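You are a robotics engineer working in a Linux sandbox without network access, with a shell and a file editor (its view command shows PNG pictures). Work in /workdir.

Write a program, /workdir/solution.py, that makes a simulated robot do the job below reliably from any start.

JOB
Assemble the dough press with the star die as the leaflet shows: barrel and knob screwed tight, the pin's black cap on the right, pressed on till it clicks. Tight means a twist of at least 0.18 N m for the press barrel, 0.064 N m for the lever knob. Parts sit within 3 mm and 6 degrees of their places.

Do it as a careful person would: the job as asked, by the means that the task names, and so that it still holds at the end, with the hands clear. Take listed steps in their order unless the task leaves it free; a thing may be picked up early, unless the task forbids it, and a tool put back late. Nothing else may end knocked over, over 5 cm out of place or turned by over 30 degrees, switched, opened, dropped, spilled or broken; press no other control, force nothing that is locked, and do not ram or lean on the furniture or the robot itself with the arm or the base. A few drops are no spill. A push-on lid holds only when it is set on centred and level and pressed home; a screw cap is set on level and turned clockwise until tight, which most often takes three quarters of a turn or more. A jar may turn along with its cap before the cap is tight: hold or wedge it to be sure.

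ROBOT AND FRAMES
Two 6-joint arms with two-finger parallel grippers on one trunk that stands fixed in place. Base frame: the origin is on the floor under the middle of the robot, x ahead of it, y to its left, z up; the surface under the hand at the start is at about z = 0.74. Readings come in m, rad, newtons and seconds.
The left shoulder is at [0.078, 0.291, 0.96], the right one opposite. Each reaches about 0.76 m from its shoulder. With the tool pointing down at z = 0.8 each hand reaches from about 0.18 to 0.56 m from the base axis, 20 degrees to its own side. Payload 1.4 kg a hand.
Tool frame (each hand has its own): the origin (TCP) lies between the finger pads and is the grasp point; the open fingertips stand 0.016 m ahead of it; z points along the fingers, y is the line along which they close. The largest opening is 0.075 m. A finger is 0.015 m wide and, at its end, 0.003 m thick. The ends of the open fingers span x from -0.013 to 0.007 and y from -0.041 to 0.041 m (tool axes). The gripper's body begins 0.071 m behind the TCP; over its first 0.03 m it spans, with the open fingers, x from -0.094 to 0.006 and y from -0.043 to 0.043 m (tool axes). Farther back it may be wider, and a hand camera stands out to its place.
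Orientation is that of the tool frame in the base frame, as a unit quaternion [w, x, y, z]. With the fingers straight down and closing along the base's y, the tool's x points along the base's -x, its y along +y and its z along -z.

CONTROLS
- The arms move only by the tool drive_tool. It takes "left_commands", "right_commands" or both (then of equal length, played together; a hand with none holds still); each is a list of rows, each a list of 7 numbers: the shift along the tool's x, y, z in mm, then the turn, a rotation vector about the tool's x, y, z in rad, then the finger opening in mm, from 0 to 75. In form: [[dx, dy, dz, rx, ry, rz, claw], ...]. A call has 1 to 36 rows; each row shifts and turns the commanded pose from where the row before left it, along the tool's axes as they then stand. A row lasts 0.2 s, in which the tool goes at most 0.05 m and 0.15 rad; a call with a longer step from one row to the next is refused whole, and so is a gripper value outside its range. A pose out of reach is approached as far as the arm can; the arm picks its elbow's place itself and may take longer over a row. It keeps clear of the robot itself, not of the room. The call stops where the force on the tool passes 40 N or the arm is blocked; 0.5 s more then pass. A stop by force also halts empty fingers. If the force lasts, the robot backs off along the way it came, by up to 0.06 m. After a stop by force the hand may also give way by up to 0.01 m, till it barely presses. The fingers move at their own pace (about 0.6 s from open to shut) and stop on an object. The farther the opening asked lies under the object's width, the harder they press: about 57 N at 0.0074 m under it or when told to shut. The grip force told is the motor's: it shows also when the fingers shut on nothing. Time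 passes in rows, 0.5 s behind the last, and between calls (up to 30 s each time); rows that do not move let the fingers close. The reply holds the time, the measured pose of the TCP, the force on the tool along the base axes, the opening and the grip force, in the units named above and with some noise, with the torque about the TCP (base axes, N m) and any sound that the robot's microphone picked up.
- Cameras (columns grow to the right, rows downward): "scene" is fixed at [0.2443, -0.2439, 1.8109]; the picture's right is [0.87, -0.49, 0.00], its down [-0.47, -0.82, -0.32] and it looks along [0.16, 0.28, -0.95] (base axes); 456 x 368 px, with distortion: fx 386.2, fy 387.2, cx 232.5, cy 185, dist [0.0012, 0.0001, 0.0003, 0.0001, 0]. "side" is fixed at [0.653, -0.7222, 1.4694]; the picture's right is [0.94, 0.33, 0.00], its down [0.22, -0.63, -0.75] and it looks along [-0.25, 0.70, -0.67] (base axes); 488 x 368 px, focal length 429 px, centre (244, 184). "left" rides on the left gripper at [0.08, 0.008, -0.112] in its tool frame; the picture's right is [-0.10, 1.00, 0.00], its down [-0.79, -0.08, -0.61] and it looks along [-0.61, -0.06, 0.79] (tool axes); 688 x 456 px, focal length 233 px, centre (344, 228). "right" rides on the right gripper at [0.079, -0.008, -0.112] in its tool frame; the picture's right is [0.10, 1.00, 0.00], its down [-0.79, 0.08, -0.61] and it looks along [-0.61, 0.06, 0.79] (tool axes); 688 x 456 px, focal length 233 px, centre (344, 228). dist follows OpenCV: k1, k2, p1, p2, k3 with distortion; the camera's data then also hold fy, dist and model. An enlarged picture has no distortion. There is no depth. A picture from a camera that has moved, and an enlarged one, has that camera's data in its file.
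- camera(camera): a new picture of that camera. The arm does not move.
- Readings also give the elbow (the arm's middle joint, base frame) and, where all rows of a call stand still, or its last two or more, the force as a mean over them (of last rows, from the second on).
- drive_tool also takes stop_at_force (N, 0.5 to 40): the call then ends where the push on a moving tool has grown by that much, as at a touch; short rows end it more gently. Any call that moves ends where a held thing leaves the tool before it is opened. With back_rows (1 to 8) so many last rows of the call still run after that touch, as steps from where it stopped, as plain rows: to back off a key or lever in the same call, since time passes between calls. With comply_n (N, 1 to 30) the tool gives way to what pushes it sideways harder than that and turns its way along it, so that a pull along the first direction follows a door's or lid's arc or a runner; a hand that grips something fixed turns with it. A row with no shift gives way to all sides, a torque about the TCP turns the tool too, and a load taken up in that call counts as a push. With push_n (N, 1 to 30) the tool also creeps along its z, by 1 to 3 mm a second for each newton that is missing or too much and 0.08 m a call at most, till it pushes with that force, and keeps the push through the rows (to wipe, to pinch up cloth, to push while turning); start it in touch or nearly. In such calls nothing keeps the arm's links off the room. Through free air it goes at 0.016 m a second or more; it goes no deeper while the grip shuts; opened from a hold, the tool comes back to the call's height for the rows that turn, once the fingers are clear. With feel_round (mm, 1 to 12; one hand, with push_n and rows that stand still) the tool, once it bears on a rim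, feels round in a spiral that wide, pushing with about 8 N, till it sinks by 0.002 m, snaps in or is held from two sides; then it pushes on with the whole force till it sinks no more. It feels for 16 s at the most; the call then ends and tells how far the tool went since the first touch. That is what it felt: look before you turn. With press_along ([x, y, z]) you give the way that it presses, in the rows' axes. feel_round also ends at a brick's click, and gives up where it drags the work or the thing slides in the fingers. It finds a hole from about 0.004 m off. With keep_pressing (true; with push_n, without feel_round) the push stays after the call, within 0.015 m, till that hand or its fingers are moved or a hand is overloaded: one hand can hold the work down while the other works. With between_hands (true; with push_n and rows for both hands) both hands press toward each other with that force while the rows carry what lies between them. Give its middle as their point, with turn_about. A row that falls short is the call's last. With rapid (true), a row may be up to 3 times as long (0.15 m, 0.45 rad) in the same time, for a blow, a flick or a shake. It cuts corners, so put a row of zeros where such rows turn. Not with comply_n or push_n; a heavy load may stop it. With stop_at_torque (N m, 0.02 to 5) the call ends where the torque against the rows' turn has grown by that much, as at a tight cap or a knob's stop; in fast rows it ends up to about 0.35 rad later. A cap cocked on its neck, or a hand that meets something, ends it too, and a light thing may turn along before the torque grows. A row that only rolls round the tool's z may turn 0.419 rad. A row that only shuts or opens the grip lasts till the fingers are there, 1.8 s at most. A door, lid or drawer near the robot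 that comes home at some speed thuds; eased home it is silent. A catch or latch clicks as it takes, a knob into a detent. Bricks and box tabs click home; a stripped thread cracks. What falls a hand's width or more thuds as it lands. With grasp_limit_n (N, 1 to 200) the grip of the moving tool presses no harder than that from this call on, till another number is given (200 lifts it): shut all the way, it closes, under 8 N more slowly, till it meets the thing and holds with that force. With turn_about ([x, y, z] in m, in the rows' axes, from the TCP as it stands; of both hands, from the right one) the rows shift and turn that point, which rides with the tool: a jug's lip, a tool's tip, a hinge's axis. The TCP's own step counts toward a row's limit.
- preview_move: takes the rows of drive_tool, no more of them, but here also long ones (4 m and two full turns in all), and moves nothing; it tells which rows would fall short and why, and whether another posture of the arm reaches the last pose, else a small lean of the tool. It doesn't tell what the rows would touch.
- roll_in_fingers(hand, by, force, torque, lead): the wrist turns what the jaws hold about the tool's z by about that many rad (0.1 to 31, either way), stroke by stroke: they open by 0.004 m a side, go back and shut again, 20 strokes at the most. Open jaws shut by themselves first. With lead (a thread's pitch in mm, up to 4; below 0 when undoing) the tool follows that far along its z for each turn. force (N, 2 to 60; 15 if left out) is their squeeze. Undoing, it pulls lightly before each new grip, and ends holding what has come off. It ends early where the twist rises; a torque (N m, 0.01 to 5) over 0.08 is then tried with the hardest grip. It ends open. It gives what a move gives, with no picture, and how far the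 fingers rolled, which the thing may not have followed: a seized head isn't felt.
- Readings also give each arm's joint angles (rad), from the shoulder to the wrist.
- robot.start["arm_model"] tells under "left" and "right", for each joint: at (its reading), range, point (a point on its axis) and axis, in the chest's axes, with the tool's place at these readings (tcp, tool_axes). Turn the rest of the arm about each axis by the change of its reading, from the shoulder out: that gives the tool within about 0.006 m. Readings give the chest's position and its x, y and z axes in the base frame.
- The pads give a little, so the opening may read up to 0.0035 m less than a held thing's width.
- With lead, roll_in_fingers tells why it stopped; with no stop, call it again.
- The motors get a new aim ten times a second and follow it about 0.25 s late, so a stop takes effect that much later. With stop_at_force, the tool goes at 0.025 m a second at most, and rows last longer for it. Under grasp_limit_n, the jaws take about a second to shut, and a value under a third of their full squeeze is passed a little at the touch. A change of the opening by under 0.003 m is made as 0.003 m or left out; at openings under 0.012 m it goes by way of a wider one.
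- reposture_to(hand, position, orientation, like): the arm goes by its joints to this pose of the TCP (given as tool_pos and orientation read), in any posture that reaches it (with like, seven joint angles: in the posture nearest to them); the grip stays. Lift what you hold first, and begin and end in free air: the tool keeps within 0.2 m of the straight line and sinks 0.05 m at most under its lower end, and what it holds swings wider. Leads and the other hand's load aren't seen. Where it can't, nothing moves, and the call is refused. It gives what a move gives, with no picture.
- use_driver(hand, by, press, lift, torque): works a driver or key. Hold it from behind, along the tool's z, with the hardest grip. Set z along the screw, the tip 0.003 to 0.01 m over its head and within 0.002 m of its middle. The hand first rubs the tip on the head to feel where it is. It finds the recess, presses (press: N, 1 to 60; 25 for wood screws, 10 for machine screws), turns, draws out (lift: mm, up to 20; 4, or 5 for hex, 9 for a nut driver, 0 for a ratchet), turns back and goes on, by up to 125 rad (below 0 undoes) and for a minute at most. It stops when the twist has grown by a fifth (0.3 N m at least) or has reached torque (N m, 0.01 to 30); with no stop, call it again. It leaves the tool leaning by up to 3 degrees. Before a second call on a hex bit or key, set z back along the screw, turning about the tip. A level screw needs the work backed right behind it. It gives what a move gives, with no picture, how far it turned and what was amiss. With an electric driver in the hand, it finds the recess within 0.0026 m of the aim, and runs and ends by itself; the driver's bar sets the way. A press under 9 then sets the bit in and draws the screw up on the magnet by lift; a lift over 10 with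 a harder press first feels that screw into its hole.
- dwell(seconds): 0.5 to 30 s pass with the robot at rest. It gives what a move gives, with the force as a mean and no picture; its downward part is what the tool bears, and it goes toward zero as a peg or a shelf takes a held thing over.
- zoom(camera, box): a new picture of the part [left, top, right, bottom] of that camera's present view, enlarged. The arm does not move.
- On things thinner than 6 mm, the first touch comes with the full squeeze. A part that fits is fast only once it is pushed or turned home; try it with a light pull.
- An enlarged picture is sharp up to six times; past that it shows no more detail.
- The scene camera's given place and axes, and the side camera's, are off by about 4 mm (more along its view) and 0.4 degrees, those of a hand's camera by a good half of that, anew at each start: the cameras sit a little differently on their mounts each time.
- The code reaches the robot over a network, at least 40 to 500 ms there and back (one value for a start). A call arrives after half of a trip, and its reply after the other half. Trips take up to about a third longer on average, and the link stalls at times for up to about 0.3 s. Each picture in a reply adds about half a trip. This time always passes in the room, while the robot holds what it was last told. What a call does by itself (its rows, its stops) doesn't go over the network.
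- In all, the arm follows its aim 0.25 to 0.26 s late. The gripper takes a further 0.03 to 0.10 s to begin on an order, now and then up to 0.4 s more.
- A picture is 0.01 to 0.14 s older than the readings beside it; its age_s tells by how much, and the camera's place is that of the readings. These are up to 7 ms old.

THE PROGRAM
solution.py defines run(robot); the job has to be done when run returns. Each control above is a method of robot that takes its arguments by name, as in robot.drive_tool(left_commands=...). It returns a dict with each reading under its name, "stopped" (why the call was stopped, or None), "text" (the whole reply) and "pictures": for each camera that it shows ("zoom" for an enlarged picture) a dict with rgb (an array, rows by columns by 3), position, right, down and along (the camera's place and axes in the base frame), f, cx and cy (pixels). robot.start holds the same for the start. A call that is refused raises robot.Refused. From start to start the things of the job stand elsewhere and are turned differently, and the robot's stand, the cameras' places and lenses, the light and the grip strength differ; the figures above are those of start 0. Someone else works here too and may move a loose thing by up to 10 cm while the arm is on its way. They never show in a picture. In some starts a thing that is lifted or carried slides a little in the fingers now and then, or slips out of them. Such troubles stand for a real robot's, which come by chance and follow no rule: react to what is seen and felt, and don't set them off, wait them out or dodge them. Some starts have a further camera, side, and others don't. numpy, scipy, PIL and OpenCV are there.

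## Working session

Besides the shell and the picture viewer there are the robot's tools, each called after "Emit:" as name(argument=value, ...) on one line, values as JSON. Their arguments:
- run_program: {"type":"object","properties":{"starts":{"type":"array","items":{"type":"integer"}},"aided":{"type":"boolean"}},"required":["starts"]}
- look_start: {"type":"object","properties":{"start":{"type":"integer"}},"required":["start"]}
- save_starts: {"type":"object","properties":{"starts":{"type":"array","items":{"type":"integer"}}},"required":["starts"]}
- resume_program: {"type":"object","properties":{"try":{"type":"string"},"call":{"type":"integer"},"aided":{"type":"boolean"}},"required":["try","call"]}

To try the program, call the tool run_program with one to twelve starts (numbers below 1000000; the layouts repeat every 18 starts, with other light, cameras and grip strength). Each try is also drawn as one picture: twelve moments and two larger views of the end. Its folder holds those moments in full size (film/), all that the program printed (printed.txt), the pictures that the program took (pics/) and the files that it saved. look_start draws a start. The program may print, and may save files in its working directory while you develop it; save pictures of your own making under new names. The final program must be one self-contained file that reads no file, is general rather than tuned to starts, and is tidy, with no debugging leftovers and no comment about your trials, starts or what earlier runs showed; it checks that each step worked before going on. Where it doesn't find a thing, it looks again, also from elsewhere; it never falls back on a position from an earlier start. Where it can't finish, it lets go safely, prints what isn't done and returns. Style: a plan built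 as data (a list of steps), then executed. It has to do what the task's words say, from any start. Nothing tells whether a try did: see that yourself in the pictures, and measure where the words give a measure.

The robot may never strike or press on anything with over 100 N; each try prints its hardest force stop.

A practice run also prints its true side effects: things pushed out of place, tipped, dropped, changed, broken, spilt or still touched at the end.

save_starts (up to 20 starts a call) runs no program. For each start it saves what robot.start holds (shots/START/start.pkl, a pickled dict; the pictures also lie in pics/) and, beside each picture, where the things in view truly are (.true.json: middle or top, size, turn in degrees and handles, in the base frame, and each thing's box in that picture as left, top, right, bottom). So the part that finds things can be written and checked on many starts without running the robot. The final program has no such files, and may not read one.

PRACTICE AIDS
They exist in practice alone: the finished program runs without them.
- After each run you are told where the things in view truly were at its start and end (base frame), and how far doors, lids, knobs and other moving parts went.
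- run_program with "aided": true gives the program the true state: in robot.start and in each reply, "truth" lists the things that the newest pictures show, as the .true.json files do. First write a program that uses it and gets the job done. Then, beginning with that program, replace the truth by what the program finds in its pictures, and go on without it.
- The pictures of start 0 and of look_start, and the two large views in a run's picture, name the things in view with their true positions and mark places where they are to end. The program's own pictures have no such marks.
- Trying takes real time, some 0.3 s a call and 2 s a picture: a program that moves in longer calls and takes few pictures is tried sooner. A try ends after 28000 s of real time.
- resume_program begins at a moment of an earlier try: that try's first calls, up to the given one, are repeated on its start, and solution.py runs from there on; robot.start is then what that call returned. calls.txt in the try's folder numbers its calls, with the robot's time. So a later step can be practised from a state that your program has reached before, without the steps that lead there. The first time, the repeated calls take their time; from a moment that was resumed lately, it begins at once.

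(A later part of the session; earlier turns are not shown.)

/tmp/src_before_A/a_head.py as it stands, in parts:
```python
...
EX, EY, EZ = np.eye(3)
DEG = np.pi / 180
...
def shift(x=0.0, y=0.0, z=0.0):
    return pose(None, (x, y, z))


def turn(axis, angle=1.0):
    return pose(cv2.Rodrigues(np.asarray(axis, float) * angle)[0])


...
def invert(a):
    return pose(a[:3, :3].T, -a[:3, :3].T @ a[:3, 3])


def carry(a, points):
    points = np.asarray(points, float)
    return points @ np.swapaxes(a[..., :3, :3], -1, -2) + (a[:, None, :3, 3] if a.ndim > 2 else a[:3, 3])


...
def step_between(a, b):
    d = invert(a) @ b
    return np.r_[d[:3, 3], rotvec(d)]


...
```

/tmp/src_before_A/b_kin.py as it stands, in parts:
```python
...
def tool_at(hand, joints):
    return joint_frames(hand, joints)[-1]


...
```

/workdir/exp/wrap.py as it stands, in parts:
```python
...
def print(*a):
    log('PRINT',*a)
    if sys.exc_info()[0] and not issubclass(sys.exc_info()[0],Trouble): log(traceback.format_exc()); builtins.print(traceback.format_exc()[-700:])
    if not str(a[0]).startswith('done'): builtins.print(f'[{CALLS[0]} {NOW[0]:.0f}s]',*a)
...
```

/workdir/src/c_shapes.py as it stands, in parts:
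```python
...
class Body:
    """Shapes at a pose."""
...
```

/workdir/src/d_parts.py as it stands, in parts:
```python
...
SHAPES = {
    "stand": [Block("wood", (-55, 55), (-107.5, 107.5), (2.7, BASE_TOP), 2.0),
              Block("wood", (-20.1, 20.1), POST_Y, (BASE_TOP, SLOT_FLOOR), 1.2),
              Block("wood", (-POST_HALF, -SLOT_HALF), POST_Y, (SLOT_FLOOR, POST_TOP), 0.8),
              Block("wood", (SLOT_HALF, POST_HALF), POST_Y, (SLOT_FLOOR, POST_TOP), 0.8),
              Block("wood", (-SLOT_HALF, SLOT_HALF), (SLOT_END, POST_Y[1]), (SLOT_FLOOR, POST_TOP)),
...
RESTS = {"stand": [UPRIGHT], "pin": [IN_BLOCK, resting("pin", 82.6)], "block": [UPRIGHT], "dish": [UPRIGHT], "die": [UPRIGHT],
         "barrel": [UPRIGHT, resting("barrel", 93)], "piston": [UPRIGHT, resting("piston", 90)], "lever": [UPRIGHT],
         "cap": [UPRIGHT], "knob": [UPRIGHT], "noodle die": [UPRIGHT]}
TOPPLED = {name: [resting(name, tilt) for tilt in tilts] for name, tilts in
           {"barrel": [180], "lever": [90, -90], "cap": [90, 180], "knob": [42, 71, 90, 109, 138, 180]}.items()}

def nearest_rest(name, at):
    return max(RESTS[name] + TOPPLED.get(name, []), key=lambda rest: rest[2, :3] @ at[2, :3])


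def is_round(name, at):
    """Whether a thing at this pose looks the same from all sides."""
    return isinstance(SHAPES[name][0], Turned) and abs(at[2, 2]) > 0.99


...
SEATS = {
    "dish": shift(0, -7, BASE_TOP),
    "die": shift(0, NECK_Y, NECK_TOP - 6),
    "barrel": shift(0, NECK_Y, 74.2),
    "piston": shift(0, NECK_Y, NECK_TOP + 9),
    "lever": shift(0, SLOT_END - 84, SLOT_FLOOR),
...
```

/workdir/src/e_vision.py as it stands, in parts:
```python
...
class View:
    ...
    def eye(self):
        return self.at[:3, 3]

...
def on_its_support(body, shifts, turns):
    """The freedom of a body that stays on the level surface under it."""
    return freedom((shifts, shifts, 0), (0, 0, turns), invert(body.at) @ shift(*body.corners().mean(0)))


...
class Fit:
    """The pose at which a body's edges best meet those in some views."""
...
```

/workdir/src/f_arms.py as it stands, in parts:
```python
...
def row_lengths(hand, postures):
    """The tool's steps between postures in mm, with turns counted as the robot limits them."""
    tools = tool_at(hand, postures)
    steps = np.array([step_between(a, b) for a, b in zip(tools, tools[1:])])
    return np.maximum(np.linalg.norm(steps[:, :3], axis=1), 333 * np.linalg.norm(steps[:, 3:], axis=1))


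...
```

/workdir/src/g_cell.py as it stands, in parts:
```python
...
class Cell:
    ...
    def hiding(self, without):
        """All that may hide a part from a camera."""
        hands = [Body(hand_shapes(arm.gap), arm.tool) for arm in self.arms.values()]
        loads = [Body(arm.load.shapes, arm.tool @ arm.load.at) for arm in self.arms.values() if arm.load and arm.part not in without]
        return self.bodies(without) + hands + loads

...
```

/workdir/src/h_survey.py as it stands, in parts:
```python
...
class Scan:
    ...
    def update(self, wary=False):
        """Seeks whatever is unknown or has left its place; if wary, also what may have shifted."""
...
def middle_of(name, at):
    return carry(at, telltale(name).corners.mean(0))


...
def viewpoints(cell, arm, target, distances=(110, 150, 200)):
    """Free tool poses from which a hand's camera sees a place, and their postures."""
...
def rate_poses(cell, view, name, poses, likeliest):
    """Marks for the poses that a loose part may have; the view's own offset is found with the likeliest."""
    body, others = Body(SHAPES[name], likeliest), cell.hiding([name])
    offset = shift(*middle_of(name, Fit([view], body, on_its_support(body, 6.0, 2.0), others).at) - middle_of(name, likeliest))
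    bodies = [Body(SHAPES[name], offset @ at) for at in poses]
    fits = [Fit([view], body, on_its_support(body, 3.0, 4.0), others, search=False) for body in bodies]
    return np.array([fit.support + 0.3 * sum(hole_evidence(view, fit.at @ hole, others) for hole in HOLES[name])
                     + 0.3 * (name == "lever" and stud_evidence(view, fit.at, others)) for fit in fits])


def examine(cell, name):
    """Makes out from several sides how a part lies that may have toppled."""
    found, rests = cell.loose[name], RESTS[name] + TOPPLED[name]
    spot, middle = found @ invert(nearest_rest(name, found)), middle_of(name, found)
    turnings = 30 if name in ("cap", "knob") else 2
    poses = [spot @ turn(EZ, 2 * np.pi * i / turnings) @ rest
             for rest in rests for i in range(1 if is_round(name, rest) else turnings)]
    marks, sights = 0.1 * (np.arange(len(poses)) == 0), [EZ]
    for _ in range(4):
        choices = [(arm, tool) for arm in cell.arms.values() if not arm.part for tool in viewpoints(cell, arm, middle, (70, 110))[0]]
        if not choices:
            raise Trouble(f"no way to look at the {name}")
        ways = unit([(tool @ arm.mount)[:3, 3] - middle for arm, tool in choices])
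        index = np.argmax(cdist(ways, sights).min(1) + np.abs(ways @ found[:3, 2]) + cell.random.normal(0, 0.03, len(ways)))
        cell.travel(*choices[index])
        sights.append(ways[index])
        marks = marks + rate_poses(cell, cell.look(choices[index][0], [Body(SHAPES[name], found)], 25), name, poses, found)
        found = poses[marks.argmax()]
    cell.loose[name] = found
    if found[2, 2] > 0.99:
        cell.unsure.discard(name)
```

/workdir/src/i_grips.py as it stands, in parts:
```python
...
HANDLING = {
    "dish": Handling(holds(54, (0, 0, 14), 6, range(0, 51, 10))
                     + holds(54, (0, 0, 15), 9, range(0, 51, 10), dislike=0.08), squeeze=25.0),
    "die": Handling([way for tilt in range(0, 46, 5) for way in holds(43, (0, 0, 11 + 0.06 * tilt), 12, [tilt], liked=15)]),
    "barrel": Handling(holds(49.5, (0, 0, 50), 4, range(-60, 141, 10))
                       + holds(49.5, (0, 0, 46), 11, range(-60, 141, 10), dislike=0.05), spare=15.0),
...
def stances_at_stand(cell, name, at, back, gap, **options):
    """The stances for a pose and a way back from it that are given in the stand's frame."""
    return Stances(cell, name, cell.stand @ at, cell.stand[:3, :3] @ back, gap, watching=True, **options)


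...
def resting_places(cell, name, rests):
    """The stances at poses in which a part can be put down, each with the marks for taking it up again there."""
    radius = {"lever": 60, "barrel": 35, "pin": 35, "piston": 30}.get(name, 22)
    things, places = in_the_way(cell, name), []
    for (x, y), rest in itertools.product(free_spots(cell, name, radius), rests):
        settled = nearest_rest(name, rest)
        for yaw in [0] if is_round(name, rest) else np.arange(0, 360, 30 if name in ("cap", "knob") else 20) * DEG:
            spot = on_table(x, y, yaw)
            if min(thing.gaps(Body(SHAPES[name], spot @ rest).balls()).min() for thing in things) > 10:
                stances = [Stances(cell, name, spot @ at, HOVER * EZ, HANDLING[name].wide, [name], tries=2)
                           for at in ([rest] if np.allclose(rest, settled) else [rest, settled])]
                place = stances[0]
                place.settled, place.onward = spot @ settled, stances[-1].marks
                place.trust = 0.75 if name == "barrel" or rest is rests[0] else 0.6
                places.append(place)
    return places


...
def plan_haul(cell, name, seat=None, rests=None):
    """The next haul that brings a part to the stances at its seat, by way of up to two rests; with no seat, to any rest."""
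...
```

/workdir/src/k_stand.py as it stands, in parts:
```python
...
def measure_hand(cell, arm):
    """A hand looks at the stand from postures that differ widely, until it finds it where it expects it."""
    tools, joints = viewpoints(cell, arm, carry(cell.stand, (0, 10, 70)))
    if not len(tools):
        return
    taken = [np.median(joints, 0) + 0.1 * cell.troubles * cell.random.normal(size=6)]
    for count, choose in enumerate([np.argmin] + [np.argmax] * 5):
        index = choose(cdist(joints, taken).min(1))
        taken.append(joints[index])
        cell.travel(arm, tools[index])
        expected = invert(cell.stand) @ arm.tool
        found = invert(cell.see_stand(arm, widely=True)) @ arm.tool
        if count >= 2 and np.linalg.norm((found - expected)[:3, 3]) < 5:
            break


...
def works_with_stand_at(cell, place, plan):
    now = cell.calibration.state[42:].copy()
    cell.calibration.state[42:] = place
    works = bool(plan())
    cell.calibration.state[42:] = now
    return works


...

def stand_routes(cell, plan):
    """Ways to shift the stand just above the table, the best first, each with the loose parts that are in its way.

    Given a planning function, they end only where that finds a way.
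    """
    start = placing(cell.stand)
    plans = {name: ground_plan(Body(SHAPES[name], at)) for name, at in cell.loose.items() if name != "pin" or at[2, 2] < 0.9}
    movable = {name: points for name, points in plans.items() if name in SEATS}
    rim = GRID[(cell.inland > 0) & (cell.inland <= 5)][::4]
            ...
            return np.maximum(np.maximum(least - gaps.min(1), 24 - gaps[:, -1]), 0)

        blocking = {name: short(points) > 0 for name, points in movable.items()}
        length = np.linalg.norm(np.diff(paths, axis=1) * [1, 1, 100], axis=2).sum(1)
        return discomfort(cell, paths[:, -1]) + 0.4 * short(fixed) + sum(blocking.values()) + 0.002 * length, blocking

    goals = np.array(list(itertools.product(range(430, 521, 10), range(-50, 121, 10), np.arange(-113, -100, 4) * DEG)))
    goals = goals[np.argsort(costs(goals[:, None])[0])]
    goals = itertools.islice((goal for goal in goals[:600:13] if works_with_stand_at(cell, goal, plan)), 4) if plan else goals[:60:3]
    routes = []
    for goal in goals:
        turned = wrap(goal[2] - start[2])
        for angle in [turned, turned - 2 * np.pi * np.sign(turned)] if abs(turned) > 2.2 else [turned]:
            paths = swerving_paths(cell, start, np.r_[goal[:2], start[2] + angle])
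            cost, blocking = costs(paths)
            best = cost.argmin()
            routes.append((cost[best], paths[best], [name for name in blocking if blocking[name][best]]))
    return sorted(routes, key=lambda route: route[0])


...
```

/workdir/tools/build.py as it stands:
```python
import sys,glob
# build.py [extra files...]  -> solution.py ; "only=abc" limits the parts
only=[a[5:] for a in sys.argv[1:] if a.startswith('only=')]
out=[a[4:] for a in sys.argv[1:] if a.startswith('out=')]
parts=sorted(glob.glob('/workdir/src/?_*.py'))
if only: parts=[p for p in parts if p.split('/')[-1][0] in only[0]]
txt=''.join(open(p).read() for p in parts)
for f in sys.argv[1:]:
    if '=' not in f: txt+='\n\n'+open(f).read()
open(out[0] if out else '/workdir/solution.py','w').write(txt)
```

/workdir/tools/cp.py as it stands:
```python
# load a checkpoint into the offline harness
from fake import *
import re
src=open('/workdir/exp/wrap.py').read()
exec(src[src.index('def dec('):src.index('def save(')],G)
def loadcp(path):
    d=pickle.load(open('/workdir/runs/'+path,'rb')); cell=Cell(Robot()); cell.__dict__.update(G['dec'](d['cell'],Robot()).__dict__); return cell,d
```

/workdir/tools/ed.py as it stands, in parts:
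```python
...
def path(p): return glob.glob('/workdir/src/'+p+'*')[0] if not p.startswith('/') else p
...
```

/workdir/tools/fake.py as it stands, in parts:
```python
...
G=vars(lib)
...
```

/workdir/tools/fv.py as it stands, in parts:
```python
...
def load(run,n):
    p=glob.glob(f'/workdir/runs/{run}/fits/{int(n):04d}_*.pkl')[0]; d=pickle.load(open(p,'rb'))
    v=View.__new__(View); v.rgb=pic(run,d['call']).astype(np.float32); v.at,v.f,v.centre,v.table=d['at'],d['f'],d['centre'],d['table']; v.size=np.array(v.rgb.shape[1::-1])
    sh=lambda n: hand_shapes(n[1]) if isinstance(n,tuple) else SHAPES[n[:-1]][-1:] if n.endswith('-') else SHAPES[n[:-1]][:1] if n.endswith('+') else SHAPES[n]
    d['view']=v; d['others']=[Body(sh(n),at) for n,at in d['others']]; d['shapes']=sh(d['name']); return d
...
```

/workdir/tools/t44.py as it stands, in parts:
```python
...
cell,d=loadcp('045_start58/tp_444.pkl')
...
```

```bash
cd /workdir; cat src/l_steps.py
```

```text
# ---------------------------------------------------------------- fitting parts

def standoff(arm, seat):
    """How far the held part still stands back from a seat along its axis."""
    return carry(invert(seat) @ arm.tool, arm.tip)[2]


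def slide(cell, arm, target, pace=2.0):
    """Takes the held part straight toward a pose, in or near touch."""
    cell.glide(arm, tool_for(arm, target), pace, arm.tip, free=False)
    cell.calibration.doubt_stand(0.7)


def wiggle(cell, arm, target, radius=3.0):
    """Presses the held part toward a pose while its foot is urged round in a circle."""
    angles = np.linspace(0, 3 * np.pi, 16)
    sizes = radius * np.minimum(np.sin(angles / 3) * 3, 1)
    tools = [tool_for(arm, target @ shift(r * np.cos(a), r * np.sin(a))) for r, a in zip(sizes, angles)]
    cell.move(arm, arm.joints_for(np.array(tools)))
    cell.calibration.doubt_stand(0.7)


SEARCH = [(0, 0), (0, 0)] + [(r * np.cos(a), r * np.sin(a)) for r, a in zip([1.6] * 4 + [2.8] * 6, np.arange(10) * 2.4)]


def line_up(cell, arm, seat, x, y, clear):
    """Brings the held part's foot just before a mouth that lies clear mm back from its seat. Returns the seat as seen."""
    found = align(cell, arm, seat @ shift(x, y, clear + 6)) @ seat
    cell.settle(arm, tool_for(arm, found @ shift(x, y, clear + 3)), 1.3, arm.tip)
    return found


def enter(cell, arm, seat, clear, depth=7.0):
    """Leads the held part's foot into a mouth, seeking it if need be. Returns the seat as seen."""
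    for x, y in SEARCH:
        found = line_up(cell, arm, seat, x, y, clear)
        for _ in range(2):
            slide(cell, arm, found @ shift(x, y, clear - depth))
            if standoff(arm, found) < clear - depth / 2:
                return found @ shift(x / 2, y / 2)
        cell.glide(arm, tool_for(arm, found @ shift(z=clear + 6)), about=arm.tip)
    raise Trouble(f"the {arm.part} does not go in")


def bottom(cell, arm, seat, beyond=3.0):
    """Slides the held part on toward a place beyond its seat; False if it sticks well before."""
    for _ in range(4):
        before = standoff(arm, seat)
        slide(cell, arm, seat @ shift(z=-beyond), 3.0 if before > 15 else 2.0)
        if standoff(arm, seat) + beyond < 4 or before - standoff(arm, seat) < 0.7:
            break
    return standoff(arm, seat) + beyond < 8


def mount(cell, arm, at):
    """Leaves the held part on the stand."""
    cell.mounted[arm.part] = at
    let_go(cell, arm, HANDLING[arm.part].slack)


def look_from(cell, place, way):
    """Takes an idle hand to a fresh spot from which it sees a place on the stand from about one way; returns its arm."""
    target, views = carry(cell.stand, place), []
    for arm in cell.arms.values():
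        tools = viewpoints(cell, arm, target, (70, 110, 150))[0] if not arm.part and not arm.engaged else []
        for tool in tools:
            sight, now = ((at @ arm.mount)[:3, 3] - target for at in (tool, arm.tool))
            stale = angle_between(sight, now) < 12 * DEG
            views.append((angle_between(sight, cell.stand[:3, :3] @ way) + np.linalg.norm(sight) / 500 + stale, arm, tool))
    if not views:
        raise Trouble("no way to look at the press")
    _, arm, tool = views[np.argmin([view[0] for view in views] + 0.1 * cell.troubles * cell.random.random(len(views)))]
    cell.travel(arm, tool)
    return arm


SEEN_FROM = {"dish": (0.6, -1, 0.7), "die": (0.3, -1, 1.2), "barrel": (0.5, -1, 1), "piston": (0.5, -1, 1),
             "lever": (-1, -0.5, 1), "pin": (-0.5, -1, 1.2), "cap": (0.5, -1, 1.2), "knob": (-1, -0.5, 0.6)}


def inspect(cell, name, arm=None, fits=lambda off: True, way=None):
    """Looks how a part sits, first with this arm as it stands. Returns the arm, and the part's pose relative to its seat.

    One that does not fit counts as loose again, and one that is not seen as lost.
    """
    expected, seen = cell.mounted[name], False
    for looser in (0, 0, 4)[arm is None:]:
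        arm = arm or look_from(cell, Body(SHAPES[name], expected).corners().mean(0), way or SEEN_FROM[name])
        cell.mounted[name] = expected
        seen = cell.see_mounted(arm, name, cell.see_stand(arm), looser=looser)
        off = invert(SEATS[name]) @ cell.mounted[name]
        if seen and fits(off):
            return arm, off
        arm = None
    at = cell.mounted.pop(name)
    if seen:
        cell.loose[name] = cell.stand @ at
    raise Trouble(f"the {name} does not sit right")


def within(across, low, high, tilt=4.0):
    """A test for a part's pose relative to its seat."""
    return lambda off: np.hypot(*off[:2, 3]) < across and low < off[2, 3] < high and angle_between(off[:3, 2], EZ) < tilt * DEG


def drop_in(cell, name, clear, depth=7.0, hover=20.0, rest=0.0, beyond=3.0):
    """Sets a round part into or onto the mouth that is clear mm above where it comes to rest."""
    arm, seat = None, SEATS[name] @ shift(z=rest)
    if name not in cell.mounted:
        arm = fetch(cell, name, seat, (clear + hover) * EZ)
        found = enter(cell, arm, seat, clear, depth)
        if not bottom(cell, arm, found, beyond):
            wiggle(cell, arm, found @ shift(z=max(standoff(arm, found) - 8, -beyond)), 2.0)
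            if not bottom(cell, arm, found, beyond):
                raise Trouble(f"the {name} sticks on its way in")
        mount(cell, arm, seat)
    inspect(cell, name, arm, within(2.5, rest - 3.5, rest + (2.2 if rest == 0 else 3.5)))


def nudge(cell, name, face, beyond):
    """Pushes a part home along the stand's y, with the fingertips on its face and their aim some mm beyond."""
    start, end = shift(y=min((cell.mounted[name] - SEATS[name])[1, 3], 0)) @ SEATS[name] @ face, SEATS[name] @ face
    arm, relative = best_stance(cell, f"push the {name}", "nudge", end, (start - end)[:3, 3] - 9 * EY, 0, without=[name])
    arm.claw = arm.opening = 0.0
    approach(cell, arm, cell.stand @ shift(0, -14, 20) @ start @ relative)
    stand = cell.see_stand(arm)
    cell.settle(arm, stand @ shift(y=-8) @ start @ relative)
    cell.mounted[name] = SEATS[name]
    cell.glide(arm, stand @ shift(y=-6) @ end @ relative, 5, free=False)
    for _ in range(2):
        cell.glide(arm, stand @ shift(y=beyond) @ end @ relative, 2, free=False)
    cell.calibration.doubt_stand(1.5)
    arm.exit = (stand @ shift(0, -35, 20) @ end @ relative)[:3, 3]
    withdraw(cell, arm)
    return arm


def slide_dish(cell):
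    arm, start = None, shift(0, -68, BASE_TOP)
    if "dish" not in cell.mounted:
        arm = fetch(cell, "dish", start, 35 * EZ)
        bottom(cell, arm, align(cell, arm, shift(z=7) @ start) @ start, 1.5)
        mount(cell, arm, start)
    for least in (0.3, -0.5, -1.0, -1.8):
        if inspect(cell, "dish", arm, lambda off: abs(off[0, 3]) < 7 and within(90, -3, 3)(off))[1][1, 3] > least:
            return
        arm = nudge(cell, "dish", shift(y=-27), 5.5)
    raise Trouble("the dish does not reach its stop")


def lies_in_slot(off):
    return within(12, -3, 3)(off) and off[1, 1] > 0.99 and abs(carry(off, 72 * EY)[2]) < 2


def lay_lever(cell):
    """Lowers the lever into the slot and slides it against the slot's end, where the holes line up."""
    arm, short = None, SEATS["lever"] @ shift(y=-4)
    if "lever" not in cell.mounted:
        arm = fetch(cell, "lever", short, 45 * EZ)
        slide(cell, arm, enter(cell, arm, short, 25, 9) @ shift(z=8), 3)
        found = cell.see_stand(arm) @ short
        check_load(cell, arm)
        slide(cell, arm, found @ shift(z=0.5))
        for _ in range(2):
            slide(cell, arm, found @ shift(y=8))
        mount(cell, arm, SEATS["lever"])
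    for least in (np.inf if "lever" in cell.doubted else -0.4, -0.4, -1.0, -1.5):
        if inspect(cell, "lever", arm, lies_in_slot)[1][1, 3] > least:
            return
        arm = nudge(cell, "lever", shift(y=-84), 4.0)
    raise Trouble("the lever does not reach the end of the slot")


def straining(arm, posture, force, about=(0, 0, 0)):
    """Aims that lead softly to where the arm, held at a posture, exerts a force."""
    strain = arm.strain(posture, force, about)
    return np.linspace(arm.aim, posture + strain + arm.lag.at(np.sign(strain) * (np.abs(strain) > 0.004) * 0.7), 4)[1:]


BESIDE_POST = np.array([45.0, 0, 25])


def post_stance(cell):
    return best_stance(cell, "hold the post", "post", UPRIGHT, BESIDE_POST, HANDLING["post"].wide, hand="right")


def hold_post(cell):
    """The right hand takes the post from the right and leans on it."""
    arm, relative = post_stance(cell)
    arm.claw = arm.opening = HANDLING["post"].wide
    approach(cell, arm, cell.stand @ shift(*BESIDE_POST) @ relative)
    stand = cell.see_stand(arm)
    close_on(cell, arm, "post", relative, lambda: stand)
    cell.drive({arm: straining(arm, arm.joints, -8 * EZ)})
    cell.calibration.doubt_stand(2)
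    return arm


def advance_pin(cell, arm):
    """Pushes the pin through the post and the lever step by step, till the fingertips are at the post."""
    seat, stalls = SEATS["pin"], 0
    found, best = line_up(cell, arm, seat, 0, 0, PIN_SHAFT), PIN_SHAFT
    while stalls < (len(SEARCH) if best > PIN_SHAFT - 6 else 4):
        x, y = SEARCH[stalls]
        before = standoff(arm, found)
        target = found @ shift(x, y, max(before - 11, 1))
        slide(cell, arm, target)
        if before - standoff(arm, found) < 5 and before > 12:
            wiggle(cell, arm, found @ shift(z=standoff(arm, found) - 7))
        found = cell.see_stand(arm) @ seat
        check_load(cell, arm, may_be_hidden=standoff(arm, found) < 30)
        now = standoff(arm, found)
        if now < 6.5 or 0 < before - now < 1 and now < 11:
            return now
        if now < best - 2.5:
            best, stalls = now, 0
        elif before - now < 3:
            stalls += 1
            cell.glide(arm, tool_for(arm, found @ shift(*SEARCH[stalls % len(SEARCH)], now + 5)), about=arm.tip, free=False)
    cell.doubted.add("lever")
    raise Trouble("the pin does not go through")


def insert_pin(cell):
    arm = None
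    if "pin" not in cell.mounted:
        if cell.holder("pin") is not cell.arms["right"]:
            post_stance(cell)
        arm = fetch(cell, "pin", shift(-3) @ SEATS["pin"], -66 * EX, hand="left")
        helper = hold_post(cell)
        mount_at = SEATS["pin"] @ shift(z=advance_pin(cell, arm))
        arm.exit = arm.tool[:3, 3] - 26 * cell.stand[:3, 0]
        mount(cell, arm, mount_at)
        let_go(cell, helper, helper.opening)
    seat_pin(cell, arm, 10.0)


FINGER_EDGE = np.array([5.5, 0, 16])


def lean_on_pin(cell, arm, tool):
    for _ in range(2):
        cell.glide(arm, tool, 2, FINGER_EDGE, free=False)
    cell.relax(arm)
    cell.calibration.doubt_stand(1.5)


def touch_pin(cell):
    """The left fingertips push the pin's head against the post and stay on it. Returns the arm."""
    seat = SEATS["pin"]
    out = max((invert(seat) @ cell.mounted["pin"])[2, 3], 0)
    arm, relative = best_stance(cell, "press on the pin", "press", seat, -(22 + out) * EX, 0, without=["pin"], hand="left")
    arm.claw = arm.opening = 0.0
    approach(cell, arm, cell.stand @ shift(-22 - out) @ seat @ relative)
    found = cell.see_stand(arm) @ seat
    cell.settle(arm, found @ shift(z=out + 6) @ relative, about=FINGER_EDGE)
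    lean_on_pin(cell, arm, found @ shift(z=-2.5) @ relative)
    cell.mounted["pin"] = seat
    return arm


def seat_pin(cell, arm=None, bearable=1.5):
    """Pushes the pin on until its head is near enough to the post."""
    for _ in range(3):
        arm, off = inspect(cell, "pin", arm, within(4, -3, 42, 8))
        if off[2, 3] < bearable:
            return
        arm = touch_pin(cell)
        withdraw(cell, arm)
    raise Trouble("the pin's head stands off")


def start_cap(cell, right, left):
    """Slides the cap over the pin's tip. Where it misses, the pin and the left fingertips give way before it."""
    clear, touching = PIN_SHAFT - 2 * POST_HALF, left.tool
    for x, y in SEARCH:
        found = line_up(cell, right, SEATS["cap"], x, y, clear)
        slide(cell, right, found @ shift(x, y, 2))
        if standoff(right, found) + carry(touching - left.tool, FINGER_EDGE) @ found[:3, 2] < 7:
            slide(cell, right, found @ shift(z=-1))
            cell.relax(right)
            return
        cell.glide(right, tool_for(right, found @ shift(z=clear + 6)), about=right.tip, free=False)
        lean_on_pin(cell, left, shift(*found[:3, 2]) @ touching)
    raise Trouble("the cap does not go onto the pin")


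def squeeze(cell, left, right, tip):
    """Both hands press toward each other along the pin, harder and harder, till it clicks or one of them slides off."""
    axis, presses = cell.stand[:3, 0], [(left, left.joints, FINGER_EDGE, 1), (right, right.joints, tip, -1)]
    for force in (3, 6, 9, 12, 15, 18, 21, 23):
        stopped = cell.drive({arm: straining(arm, posture, sign * force * axis, about) for arm, posture, about, sign in presses})
        drifts = [carry(tool_at(arm.hand, arm.joints) - tool_at(arm.hand, posture), about) for arm, posture, about, _ in presses]
        if heard_click(cell) or stopped or np.linalg.norm(np.cross(drifts, axis), axis=1).max() > 7:
            break
    cell.drive({arm: np.linspace(arm.aim, posture + arm.lag.at(0), 7)[1:] for arm, posture, _, _ in presses})
    cell.calibration.doubt_stand(2)


def press_cap(cell):
    """The right hand presses the cap onto the pin, against the left one on its head."""
    seat, slack, cell.heard = SEATS["cap"], HANDLING["cap"].slack, ""
    if "cap" in cell.mounted:
        right, relative = best_stance(cell, "take the cap", "cap", shift(3) @ seat, 28 * EX, slack, without=["cap"], hand="right")
        right.claw = right.opening = slack
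        approach(cell, right, cell.stand @ shift(31) @ seat @ relative)
        left = touch_pin(cell)
        found = cell.see_stand(right) @ shift(3) @ seat
        close_on(cell, right, "cap", relative, lambda: found)
        tip = invert(relative)[:3, 3]
    else:
        right = fetch(cell, "cap", shift(3) @ seat, 28 * EX, hand="right")
        left = touch_pin(cell)
        start_cap(cell, right, left)
        tip, cell.mounted["cap"], right.opening = right.tip, seat, slack
        right.part, right.load = None, None
    squeeze(cell, left, right, tip)
    for arm in (right, left):
        withdraw(cell, arm)
    if not heard_click(cell):
        inspect(cell, "cap", right, within(3, -3, 12, 10))
        raise Trouble("the cap did not click")


def heard_click(cell):
    return any(word in line for line in cell.heard.splitlines() if "heard" in line for word in ("snap", "click"))


# ---------------------------------------------------------------- screwing

class Thread:
    """How a part is screwed on: the squeeze and the push (N), the twist that counts as tight (N m) and the most strokes."""

    def __init__(self, squeeze, push, twist, strokes):
        self.squeeze, self.push, self.twist, self.strokes = squeeze, push, twist, strokes


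# The turn in one row: while a part is still high on its thread, when it is nearly down, and once it has become stiff.
BRISK, STEADY, SLOW = 0.11, 0.07, 0.035
THREADS = {"barrel": Thread(25, 8, 0.27, 16), "knob": Thread(20, 4, 0.15, 34)}


def stroke_plan(cell, name):
    """The arm, its tool pose relative to a part and the angle of the longest easy clockwise stroke."""
    handling, at, best = HANDLING[name], cell.stand @ shift(*cell.mounted[name][:3, 3]), (0, None)
    tools = at @ ROLLS[None] @ handling.holds[:, None]
    for arm in (arm for arm in cell.arms.values() if not arm.part):
        marks = rate_stances(cell, arm, tools, 12 * EZ, handling.slack, [name])
        marks *= 1 - 0.05 * min(cell.troubles, 4) * cell.random.random((len(marks), 1))
        starts = rate_stances(cell, arm, tools, HOVER * EZ, handling.slack, [name]) * sight_of_stand(cell, arm, tools)
        for count in range(4, 12):
            runs = np.min([starts] + [np.roll(marks, -i, 1) for i in range(count)], 0)
            runs = np.where(runs > 0, runs + 0.05 * count - 2 * handling.dislike[:, None], 0)
            hold, first = np.unravel_index(runs.argmax(), runs.shape)
            if runs.max() > best[0]:
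                best = runs.max(), (arm, invert(at) @ tools[hold, first], (count - 1) * 15 * DEG)
    return best[1]


def arc(arm, at, relative, start, end, step):
    """Postures that take the tool round an upright axis, clockwise for growing angles."""
    angles = np.linspace(start, end, int(abs(end - start) / step) + 2)[1:]
    return arm.joints_for(at @ turns(EZ, -angles) @ relative)


def stroke(cell, arm, at, span, thread, step=STEADY):
    """Turns the gripped part about the upright axis of a pose and presses it down.

    Returns the angle turned, and whether the twist has risen to the tight one.
    """
    relative, about, stiff = invert(at) @ arm.tool, carry(invert(arm.tool), at[:3, 3]), False
    marks = np.linspace(0, span, 2 if step == BRISK else 4)
    for start, end in zip(marks, marks[1:]):
        path = arc(arm, at, relative, start, end, step)
        aims = arm.lead(path)[0] + [arm.strain(joints, -thread.push * EZ, about) for joints in np.r_[[arm.joints], path]]
        if start == 0:
            cell.drive({arm: np.linspace(arm.aim, aims[0], 4)[1:]})
            easy = arm.torque[2]
        stopped = cell.drive({arm: aims[1:]}, stop_at_torque=thread.twist)
        if stopped and "torque" not in stopped:
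            raise Trouble(f"the {arm.hand} arm was stopped: {stopped}")
        stiff = bool(stopped) or arm.torque[2] - easy > thread.twist + 0.05
        if stiff:
            break
    cell.relax(arm)
    cell.calibration.doubt_stand(2.5)
    return -yaw_of(invert(at) @ arm.tool @ invert(relative)), stiff


def seat_of(cell, name):
    """Where a part belongs in the stand's frame; the knob follows the lever, which has some play."""
    return shift(*carry(cell.mounted["lever"], STUD)) if name == "knob" else SEATS[name]


def see_threaded(cell, arm, name):
    """The pose of a part on its thread as this hand sees it, and its height over its seat."""
    view = cell.look(arm, [Body(SHAPES[part], cell.stand @ at) for part, at in [("stand", UPRIGHT), *cell.mounted.items()]])
    stand, height = cell.see_stand(arm, view), (cell.mounted[name] - seat_of(cell, name))[2, 3]
    if name == "knob":
        cell.see_mounted(arm, "lever", stand, view)
    seat = seat_of(cell, name)
    cell.mounted[name] = seat @ shift(z=height)
    if not (height > 3 and cell.see_mounted(arm, name, stand, view) or cell.see_mounted(arm, name, stand)):
        withdraw(cell, arm)
        inspect(cell, name, None, within(9, -5, 16, 8))
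        raise Trouble(f"the {name} is not seen between the fingers")
    return stand @ shift(*cell.mounted[name][:3, 3]), (cell.mounted[name] - seat)[2, 3]


def screw_tight(cell, name):
    """Turns a part stroke by stroke till it is down and stiff, and a fresh stroke meets the tight twist at once."""
    thread, at = THREADS[name], cell.stand @ shift(*cell.mounted[name][:3, 3])
    arm, relative, span = planned(f"turn the {name}", lambda: stroke_plan(cell, name))
    arm.claw = arm.opening = HANDLING[name].slack
    approach(cell, arm, backed(at @ relative, HOVER * EZ))
    stiff = False
    for _ in range(thread.strokes):
        at, height = see_threaded(cell, arm, name)
        if np.linalg.norm((at @ relative - arm.tool)[:3, 3]) > 1.5:
            straddle(cell, arm, at @ relative)
        cell.set_claw(arm, 0.0, grasp_limit_n=thread.squeeze)
        if not holds_width(arm, HANDLING[name].widths).any():
            raise Trouble(f"the fingers missed the {name}")
        step = SLOW if stiff else STEADY if height < 2.3 else BRISK
        angle, stiff = stroke(cell, arm, at, span, thread, step)
        arm.exit = arm.tool[:3, 3] + 30 * EZ
        if stiff and step == SLOW and angle < 20 * DEG and height < 2.5:
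            withdraw(cell, arm)
            return
        cell.set_claw(arm, arm.opening)
        cell.move(arm, arc(arm, at, relative, angle, 0, 0.12), free=True)
    raise Trouble(f"the {name} does not get tight")


def start_knob(cell):
    """Sets the knob on the stud and gives it a first turn before letting go, so that it cannot topple."""
    arm = None
    if "knob" not in cell.mounted:
        arm = fetch(cell, "knob", seat_of(cell, "knob") @ shift(z=4), 30 * EZ, sweep=8)
        align(cell, arm, seat_of(cell, "knob") @ shift(z=22))
        cell.see_mounted(arm, "lever", cell.see_stand(arm))
        seat = seat_of(cell, "knob")
        bottom(cell, arm, enter(cell, arm, seat @ shift(z=4), 6.7, 4))
        cell.relax(arm)
        stroke(cell, arm, pose(None, carry(arm.tool, arm.tip)), 120 * DEG, THREADS["knob"])
        arm.exit = arm.tool[:3, 3] + 30 * EZ
        mount(cell, arm, seat @ shift(z=7))
    inspect(cell, "knob", arm, within(9, -4, 12, 6))


def centre_lever(cell):
    """Swings the lever by its knob to the middle of its play."""
    for bearable in (1.1, 1.4, 1.7, 2.2):
        if abs(carry(inspect(cell, "lever", way=(0, -0.6, 1))[1], STUD)[0]) < bearable:
            return
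        handling, cell.mounted["knob"] = HANDLING["knob"], seat_of(cell, "knob")
        arm, relative = best_stance(cell, "take the knob", "knob", cell.mounted["knob"], 25 * EZ, handling.slack, without=["knob"])
        arm.claw = arm.opening = handling.slack
        approach(cell, arm, cell.stand @ shift(z=25) @ cell.mounted["knob"] @ relative)
        close_on(cell, arm, "knob", relative, lambda: see_threaded(cell, arm, "knob")[0], 15.0)
        for _ in range(5):
            x, y, _ = cell.mounted["knob"][:3, 3] - PIVOT
            if abs(x) < 0.7:
                break
            hinge = cell.stand @ shift(*PIVOT)
            cell.glide(arm, hinge @ turn(EZ, (x + np.sign(x)) / y) @ invert(hinge) @ arm.tool, 2, free=False)
            cell.calibration.doubt_stand(1.5)
            see_threaded(cell, arm, "knob")
        let_go(cell, arm, handling.slack)
    raise Trouble("the lever does not stay in the middle")
```

```bash
cd /workdir; grep -E "stroke " runs/047_start74/log.txt | sed -E 's/ +/ /g' | head -8; grep -E "inspect +die" runs/047_start*/log.txt | sed -E 's/ +/ /g'| cut -c1-120
cat > /tmp/e1.py <<'EOF'
import sys; sys.path.insert(0,'/workdir/tools'); from ed import *
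sub('f_arms','''    """The tool's steps between postures in mm, with turns counted as the robot limits them."""
    tools = tool_at(hand, postures)
    steps = np.array([step_between(a, b) for a, b in zip(tools, tools[1:])])
    return np.maximum(np.linalg.norm(steps[:, :3], axis=1), 333 * np.linalg.norm(steps[:, 3:], axis=1))
''','''    """The tool's steps between postures in mm; its turns count as the robot limits them, and those of the elbow too."""
    tools = tool_at(hand, postures)
    steps = np.array([step_between(a, b) for a, b in zip(tools, tools[1:])])
    angles = np.maximum(np.linalg.norm(steps[:, 3:], axis=1), np.abs(np.diff(postures[:, 2])))
    return np.maximum(np.linalg.norm(steps[:, :3], axis=1), 333 * angles)
''')
sub('k_stand','''    tools, joints = viewpoints(cell, arm, carry(cell.stand, (0, 10, 70)))
    if not len(tools):
        return
    taken = [np.median(joints, 0) + 0.1 * cell.troubles * cell.random.normal(size=6)]
    for count, choose in enumerate([np.argmin] + [np.argmax] * 5):
        index = choose(cdist(joints, taken).min(1))
''','''    taken = []
    for count, choose in enumerate([np.argmin] + [np.argmax] * 5):
        tools, joints = viewpoints(cell, arm, carry(cell.stand, (0, 10, 70)))
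        if not len(tools):
            break
        taken = taken or [np.median(joints, 0) + 0.1 * cell.troubles * cell.random.normal(size=6)]
        index = choose(cdist(joints, taken).min(1))
''')
sub('k_stand','''def stand_routes(cell, plan):''','''LANDING_ERRORS = np.array([(0, 0, 0), (7, 7, 0.03), (-7, -7, 0.03), (7, -7, -0.03), (-7, 7, -0.03)])


def workable(cell, places, plan):
    """The first few places of the stand at which a planning function finds a way, if possible with some margin."""
    sure, bare = [], []
    for place in places:
        works = (works_with_stand_at(cell, place + error, plan) for error in LANDING_ERRORS)
        if next(works):
            (sure if all(works) else bare).append(place)
        if len(sure) == 3:
            break
    return sure or bare[:4]


def stand_routes(cell, plan):''')
sub('k_stand','''    goals = itertools.islice((goal for goal in goals[:600:13] if works_with_stand_at(cell, goal, plan)), 4) if plan else goals[:60:3]
    routes = []
    for goal in goals:
''','''    routes = []
    for goal in workable(cell, goals[:800:17], plan) if plan else goals[:60:3]:
''')
sub('h_survey','''    """Marks for the poses that a loose part may have; the view's own offset is found with the likeliest."""
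    body, others = Body(SHAPES[name], likeliest), cell.hiding([name])
    offset = shift(*middle_of(name, Fit([view], body, on_its_support(body, 6.0, 2.0), others).at) - middle_of(name, likeliest))
''','''    """Marks for the poses that a loose part may have; the view's own offset is found with the likeliest."""
    body, others = Body(SHAPES[name], likeliest), cell.hiding([name])
    offset = Fit([view], body, on_its_support(body, 6.0, 0.5 if name in STUBBY else 6.0), others).at @ invert(likeliest)
''')
sub('h_survey','''    turnings = 30 if name in ("cap", "knob") else 2
''','''    turnings, endwise = 30 if name in STUBBY else 2, -1 if name == "barrel" else 1
''')
sub('h_survey','''        index = np.argmax(cdist(ways, sights).min(1) + np.abs(ways @ found[:3, 2]) + cell.random.normal(0, 0.03, len(ways)))
''','''        telling = cdist(ways, sights).min(1) + endwise * np.abs(ways @ found[:3, 2])
        index = np.argmax(telling + cell.random.normal(0, 0.03, len(ways)))
''')
sub('i_grips','''30 if name in ("cap", "knob") else 20''','''30 if name in STUBBY else 20''')
sub('d_parts','''

def nearest_rest(''','''STUBBY = ("cap", "knob")  # Their outline hardly tells which way they lie.


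def nearest_rest(''')
EOF
python3 /tmp/e1.py; grep -n "STUBBY" src/*; grep -n "def on_its_support" -A8 src/e_vision.py; grep -n "def freedom" -A10 src/e_vision.py; cat tools/fv.py
```

```text
[190 347s] stroke left 2.09 .. 0.11 -> (2.10, ..) T [-0.15 -0.27 0.05] angle 120
[198 365s] stroke left 2.09 .. 0.11 -> (2.09, ..) T [-0.04 -0.05 -0.04] angle 120
[205 381s] stroke left 2.09 .. 0.11 -> (2.09, ..) T [-0.02 -0.15 -0.02] angle 120
[212 398s] stroke left 2.09 .. 0.11 -> (2.09, ..) T [ 0.06 -0.01 0.04] angle 120
[221 417s] stroke left 2.09 .. 0.11 -> (2.10, ..) T [-0.17 -0.12 -0.04] angle 120
[231 439s] stroke left 2.09 .. 0.07 -> (2.08, ..) T [-0.13 -0.21 0.04] angle 119
[243 459s] stroke left 2.09 .. 0.04 -> (0.03, True) T [ 0.05 -0.19 -0.14] angle 2
[462 837s] stroke left 2.09 .. -> (2.10, ..) T [-0.04 -0.11 0. ] angle 120
runs/047_start65/log.txt:[128 175s] inspect die right .. -> (right, [-0.5 -0.2 -0.2 -0.4 0. -0. ]) 
runs/047_start68/log.txt:[175 281s] inspect die left .. -> (left, [ 0. 0.6 0.1 -0.1 0.1 0. ]) 
runs/047_start69/log.txt:[139 196s] inspect die left .. -> (left, [-0. 0.9 -0.3 -0.1 0. 0. ]) 
runs/047_start70/log.txt:[293 474s] inspect die right .. -> (right, [-0. 0.9 0. 0. 0. 0. ]) 
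runs/047_start71/log.txt:[129 207s] inspect die left .. -> (left, [-0.4 0.4 0.1 -0.2 0.1 -0. ]) 
runs/047_start72/log.txt:[140 200s] inspect die left .. -> (left, [ 0.7 0.5 -0.4 -0. 0.1 0. ]) 
runs/047_start73/log.txt:[148 269s] inspect die right .. -> (right, [-0. 0.7 0.3 -0. -0. -0. ]) 
runs/047_start74/log.txt:[125 213s] inspect die left .. -> (left, [ 0.3 0.9 -0.2 -0.2 -0. 0. ]) 
src/d_parts.py:62:STUBBY = ("cap", "knob")  # Their outline hardly tells which way they lie.
src/h_survey.py:270:    offset = Fit([view], body, on_its_support(body, 6.0, 0.5 if name in STUBBY else 6.0), others).at @ invert(likeliest)
src/h_survey.py:281:    turnings, endwise = 30 if name in STUBBY else 2, -1 if name == "barrel" else 1
src/i_grips.py:181:        for yaw in [0] if is_round(name, rest) else np.arange(0, 360, 30 if name in STUBBY else 20) * DEG:
188:def on_its_support(body, shifts, turns):
189-    """The freedom of a body that stays on the level surface under it."""
190-    return freedom((shifts, shifts, 0), (0, 0, turns), invert(body.at) @ shift(*body.corners().mean(0)))
191-
192-
193-def around(bodies, margin):
194-    corners = np.concatenate([body.corners() for body in bodies])
195-    return np.concatenate([corners + step for step in margin * np.r_[np.eye(3), -np.eye(3)]])
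196-
180:def freedom(shifts, turns, frame=None):
181-    """Ways a body may be off, one row for each: shifts (mm) and turns (degrees) about a frame given in the body's."""
182-    frame = np.eye(4) if frame is None else frame
183-    sizes = np.r_[np.broadcast_to(shifts, 3), np.broadcast_to(turns, 3) * DEG]
184-    return np.array([1000 * step_between(np.eye(4), frame @ step_pose(0.001 * row) @ invert(frame))
185-                     for row in np.diag(sizes) if row.any()])
186-
187-
188-def on_its_support(body, shifts, turns):
189-    """The freedom of a body that stays on the level surface under it."""
190-    return freedom((shifts, shifts, 0), (0, 0, turns), invert(body.at) @ shift(*body.corners().mean(0)))
# fv.py run cols scale fitnumbers/callnumbers(c123)... -> view/a.png
from bp import *
import sys
def load(run,n):
    p=glob.glob(f'/workdir/runs/{run}/fits/{int(n):04d}_*.pkl')[0]; d=pickle.load(open(p,'rb'))
    v=View.__new__(View); v.rgb=pic(run,d['call']).astype(np.float32); v.at,v.f,v.centre,v.table=d['at'],d['f'],d['centre'],d['table']; v.size=np.array(v.rgb.shape[1::-1])
    sh=lambda n: hand_shapes(n[1]) if isinstance(n,tuple) else SHAPES[n[:-1]][-1:] if n.endswith('-') else SHAPES[n[:-1]][:1] if n.endswith('+') else SHAPES[n]
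    d['view']=v; d['others']=[Body(sh(n),at) for n,at in d['others']]; d['shapes']=sh(d['name']); return d
def pic(run,call):
    files=sorted((f for f in glob.glob(f'/workdir/runs/{run}/pics/*.png') if '/000_' not in f),key=lambda f:int(f.split('/')[-1].split('_')[0]))
    calls=[int(l.split()[0]) for l in open(f'/workdir/runs/{run}/calls.txt') if l.split()[-1] in('zoom','camera')]
    calls=calls[len(calls)-len(files):]
    return np.array(Image.open(files[calls.index(call)]).convert('RGB'))
if __name__=='__main__':
    run=sys.argv[1]; ims=[]; k=float(sys.argv[3])
    for a in sys.argv[4:]:
        if '_' in a: run=a; continue
        if a[0]=='c': im=pic(run,int(a[1:]))
        else: d=load(run,a); im=draw(d['view'],[Body(d['shapes'],d['result'])],d['others'],1)
        im=cv2.resize(im,None,fx=k,fy=k,interpolation=cv2.INTER_AREA); cv2.putText(im,a,(3,14),0,0.5,(255,255,0),1); ims.append(im)
    sheet(ims,int(sys.argv[2]))
```

```bash
cd /workdir; python3 tools/build.py; cat > tools/t50.py <<'EOF'
from cp import *
import fv, time
np.set_printoptions(precision=2,suppress=True,linewidth=200)
class C:
    def __init__(s,o): s.o=o
    def hiding(s,w): return s.o
name='barrel'
for n in (367,372,377,382):
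    d=fv.load('047_start70',n); found=d['guess']
    v=G['View'].__new__(G['View']); v.__dict__.update(d['view'].__dict__)
    rests=RESTS[name]+TOPPLED[name]; spot=found@invert(nearest_rest(name,found))
    poses=[spot@turn(EZ,np.pi*i)@rest for rest in rests for i in range(1 if is_round(name,rest) else 2)]
    others=[Body([G[type(s).__name__].__new__(G[type(s).__name__]) for s in []],np.eye(4))][:0]
    print(n,np.degrees(np.arctan2(found[1,2],found[0,2])),rate_poses(C(others),v,name,poses,found))
cell,d=loadcp('047_start70/tp_315.pkl')
del cell.loose['piston']
seat=SEATS['barrel']@shift(z=6.8)
plan=lambda: plan_haul(cell,'barrel',stances_at_stand(cell,'barrel',seat,32*EZ,HANDLING['barrel'].slack,without=['barrel']))
t=time.time()
for c,path,b in stand_routes(cell,plan): print(round(c,2),path[-1]*[1,1,1/DEG],b)
print(time.time()-t)
EOF
tools/py t50.py
```

```text
367 59.884620979887245 [0.05 0.27 0.19 0.05]
372 -120.1153790201128 [0.1  0.45 0.37 0.08]
377 -120.1153790201128 [0.07 0.34 0.28 0.07]
382 -120.1153790201128 [0.12 0.31 0.24 0.1 ]
3.21 [ 490.   20. -101.] []
3.45 [ 500.   20. -101.] []
4.89 [ 460.   30. -101.] []
64.54716181755066
```

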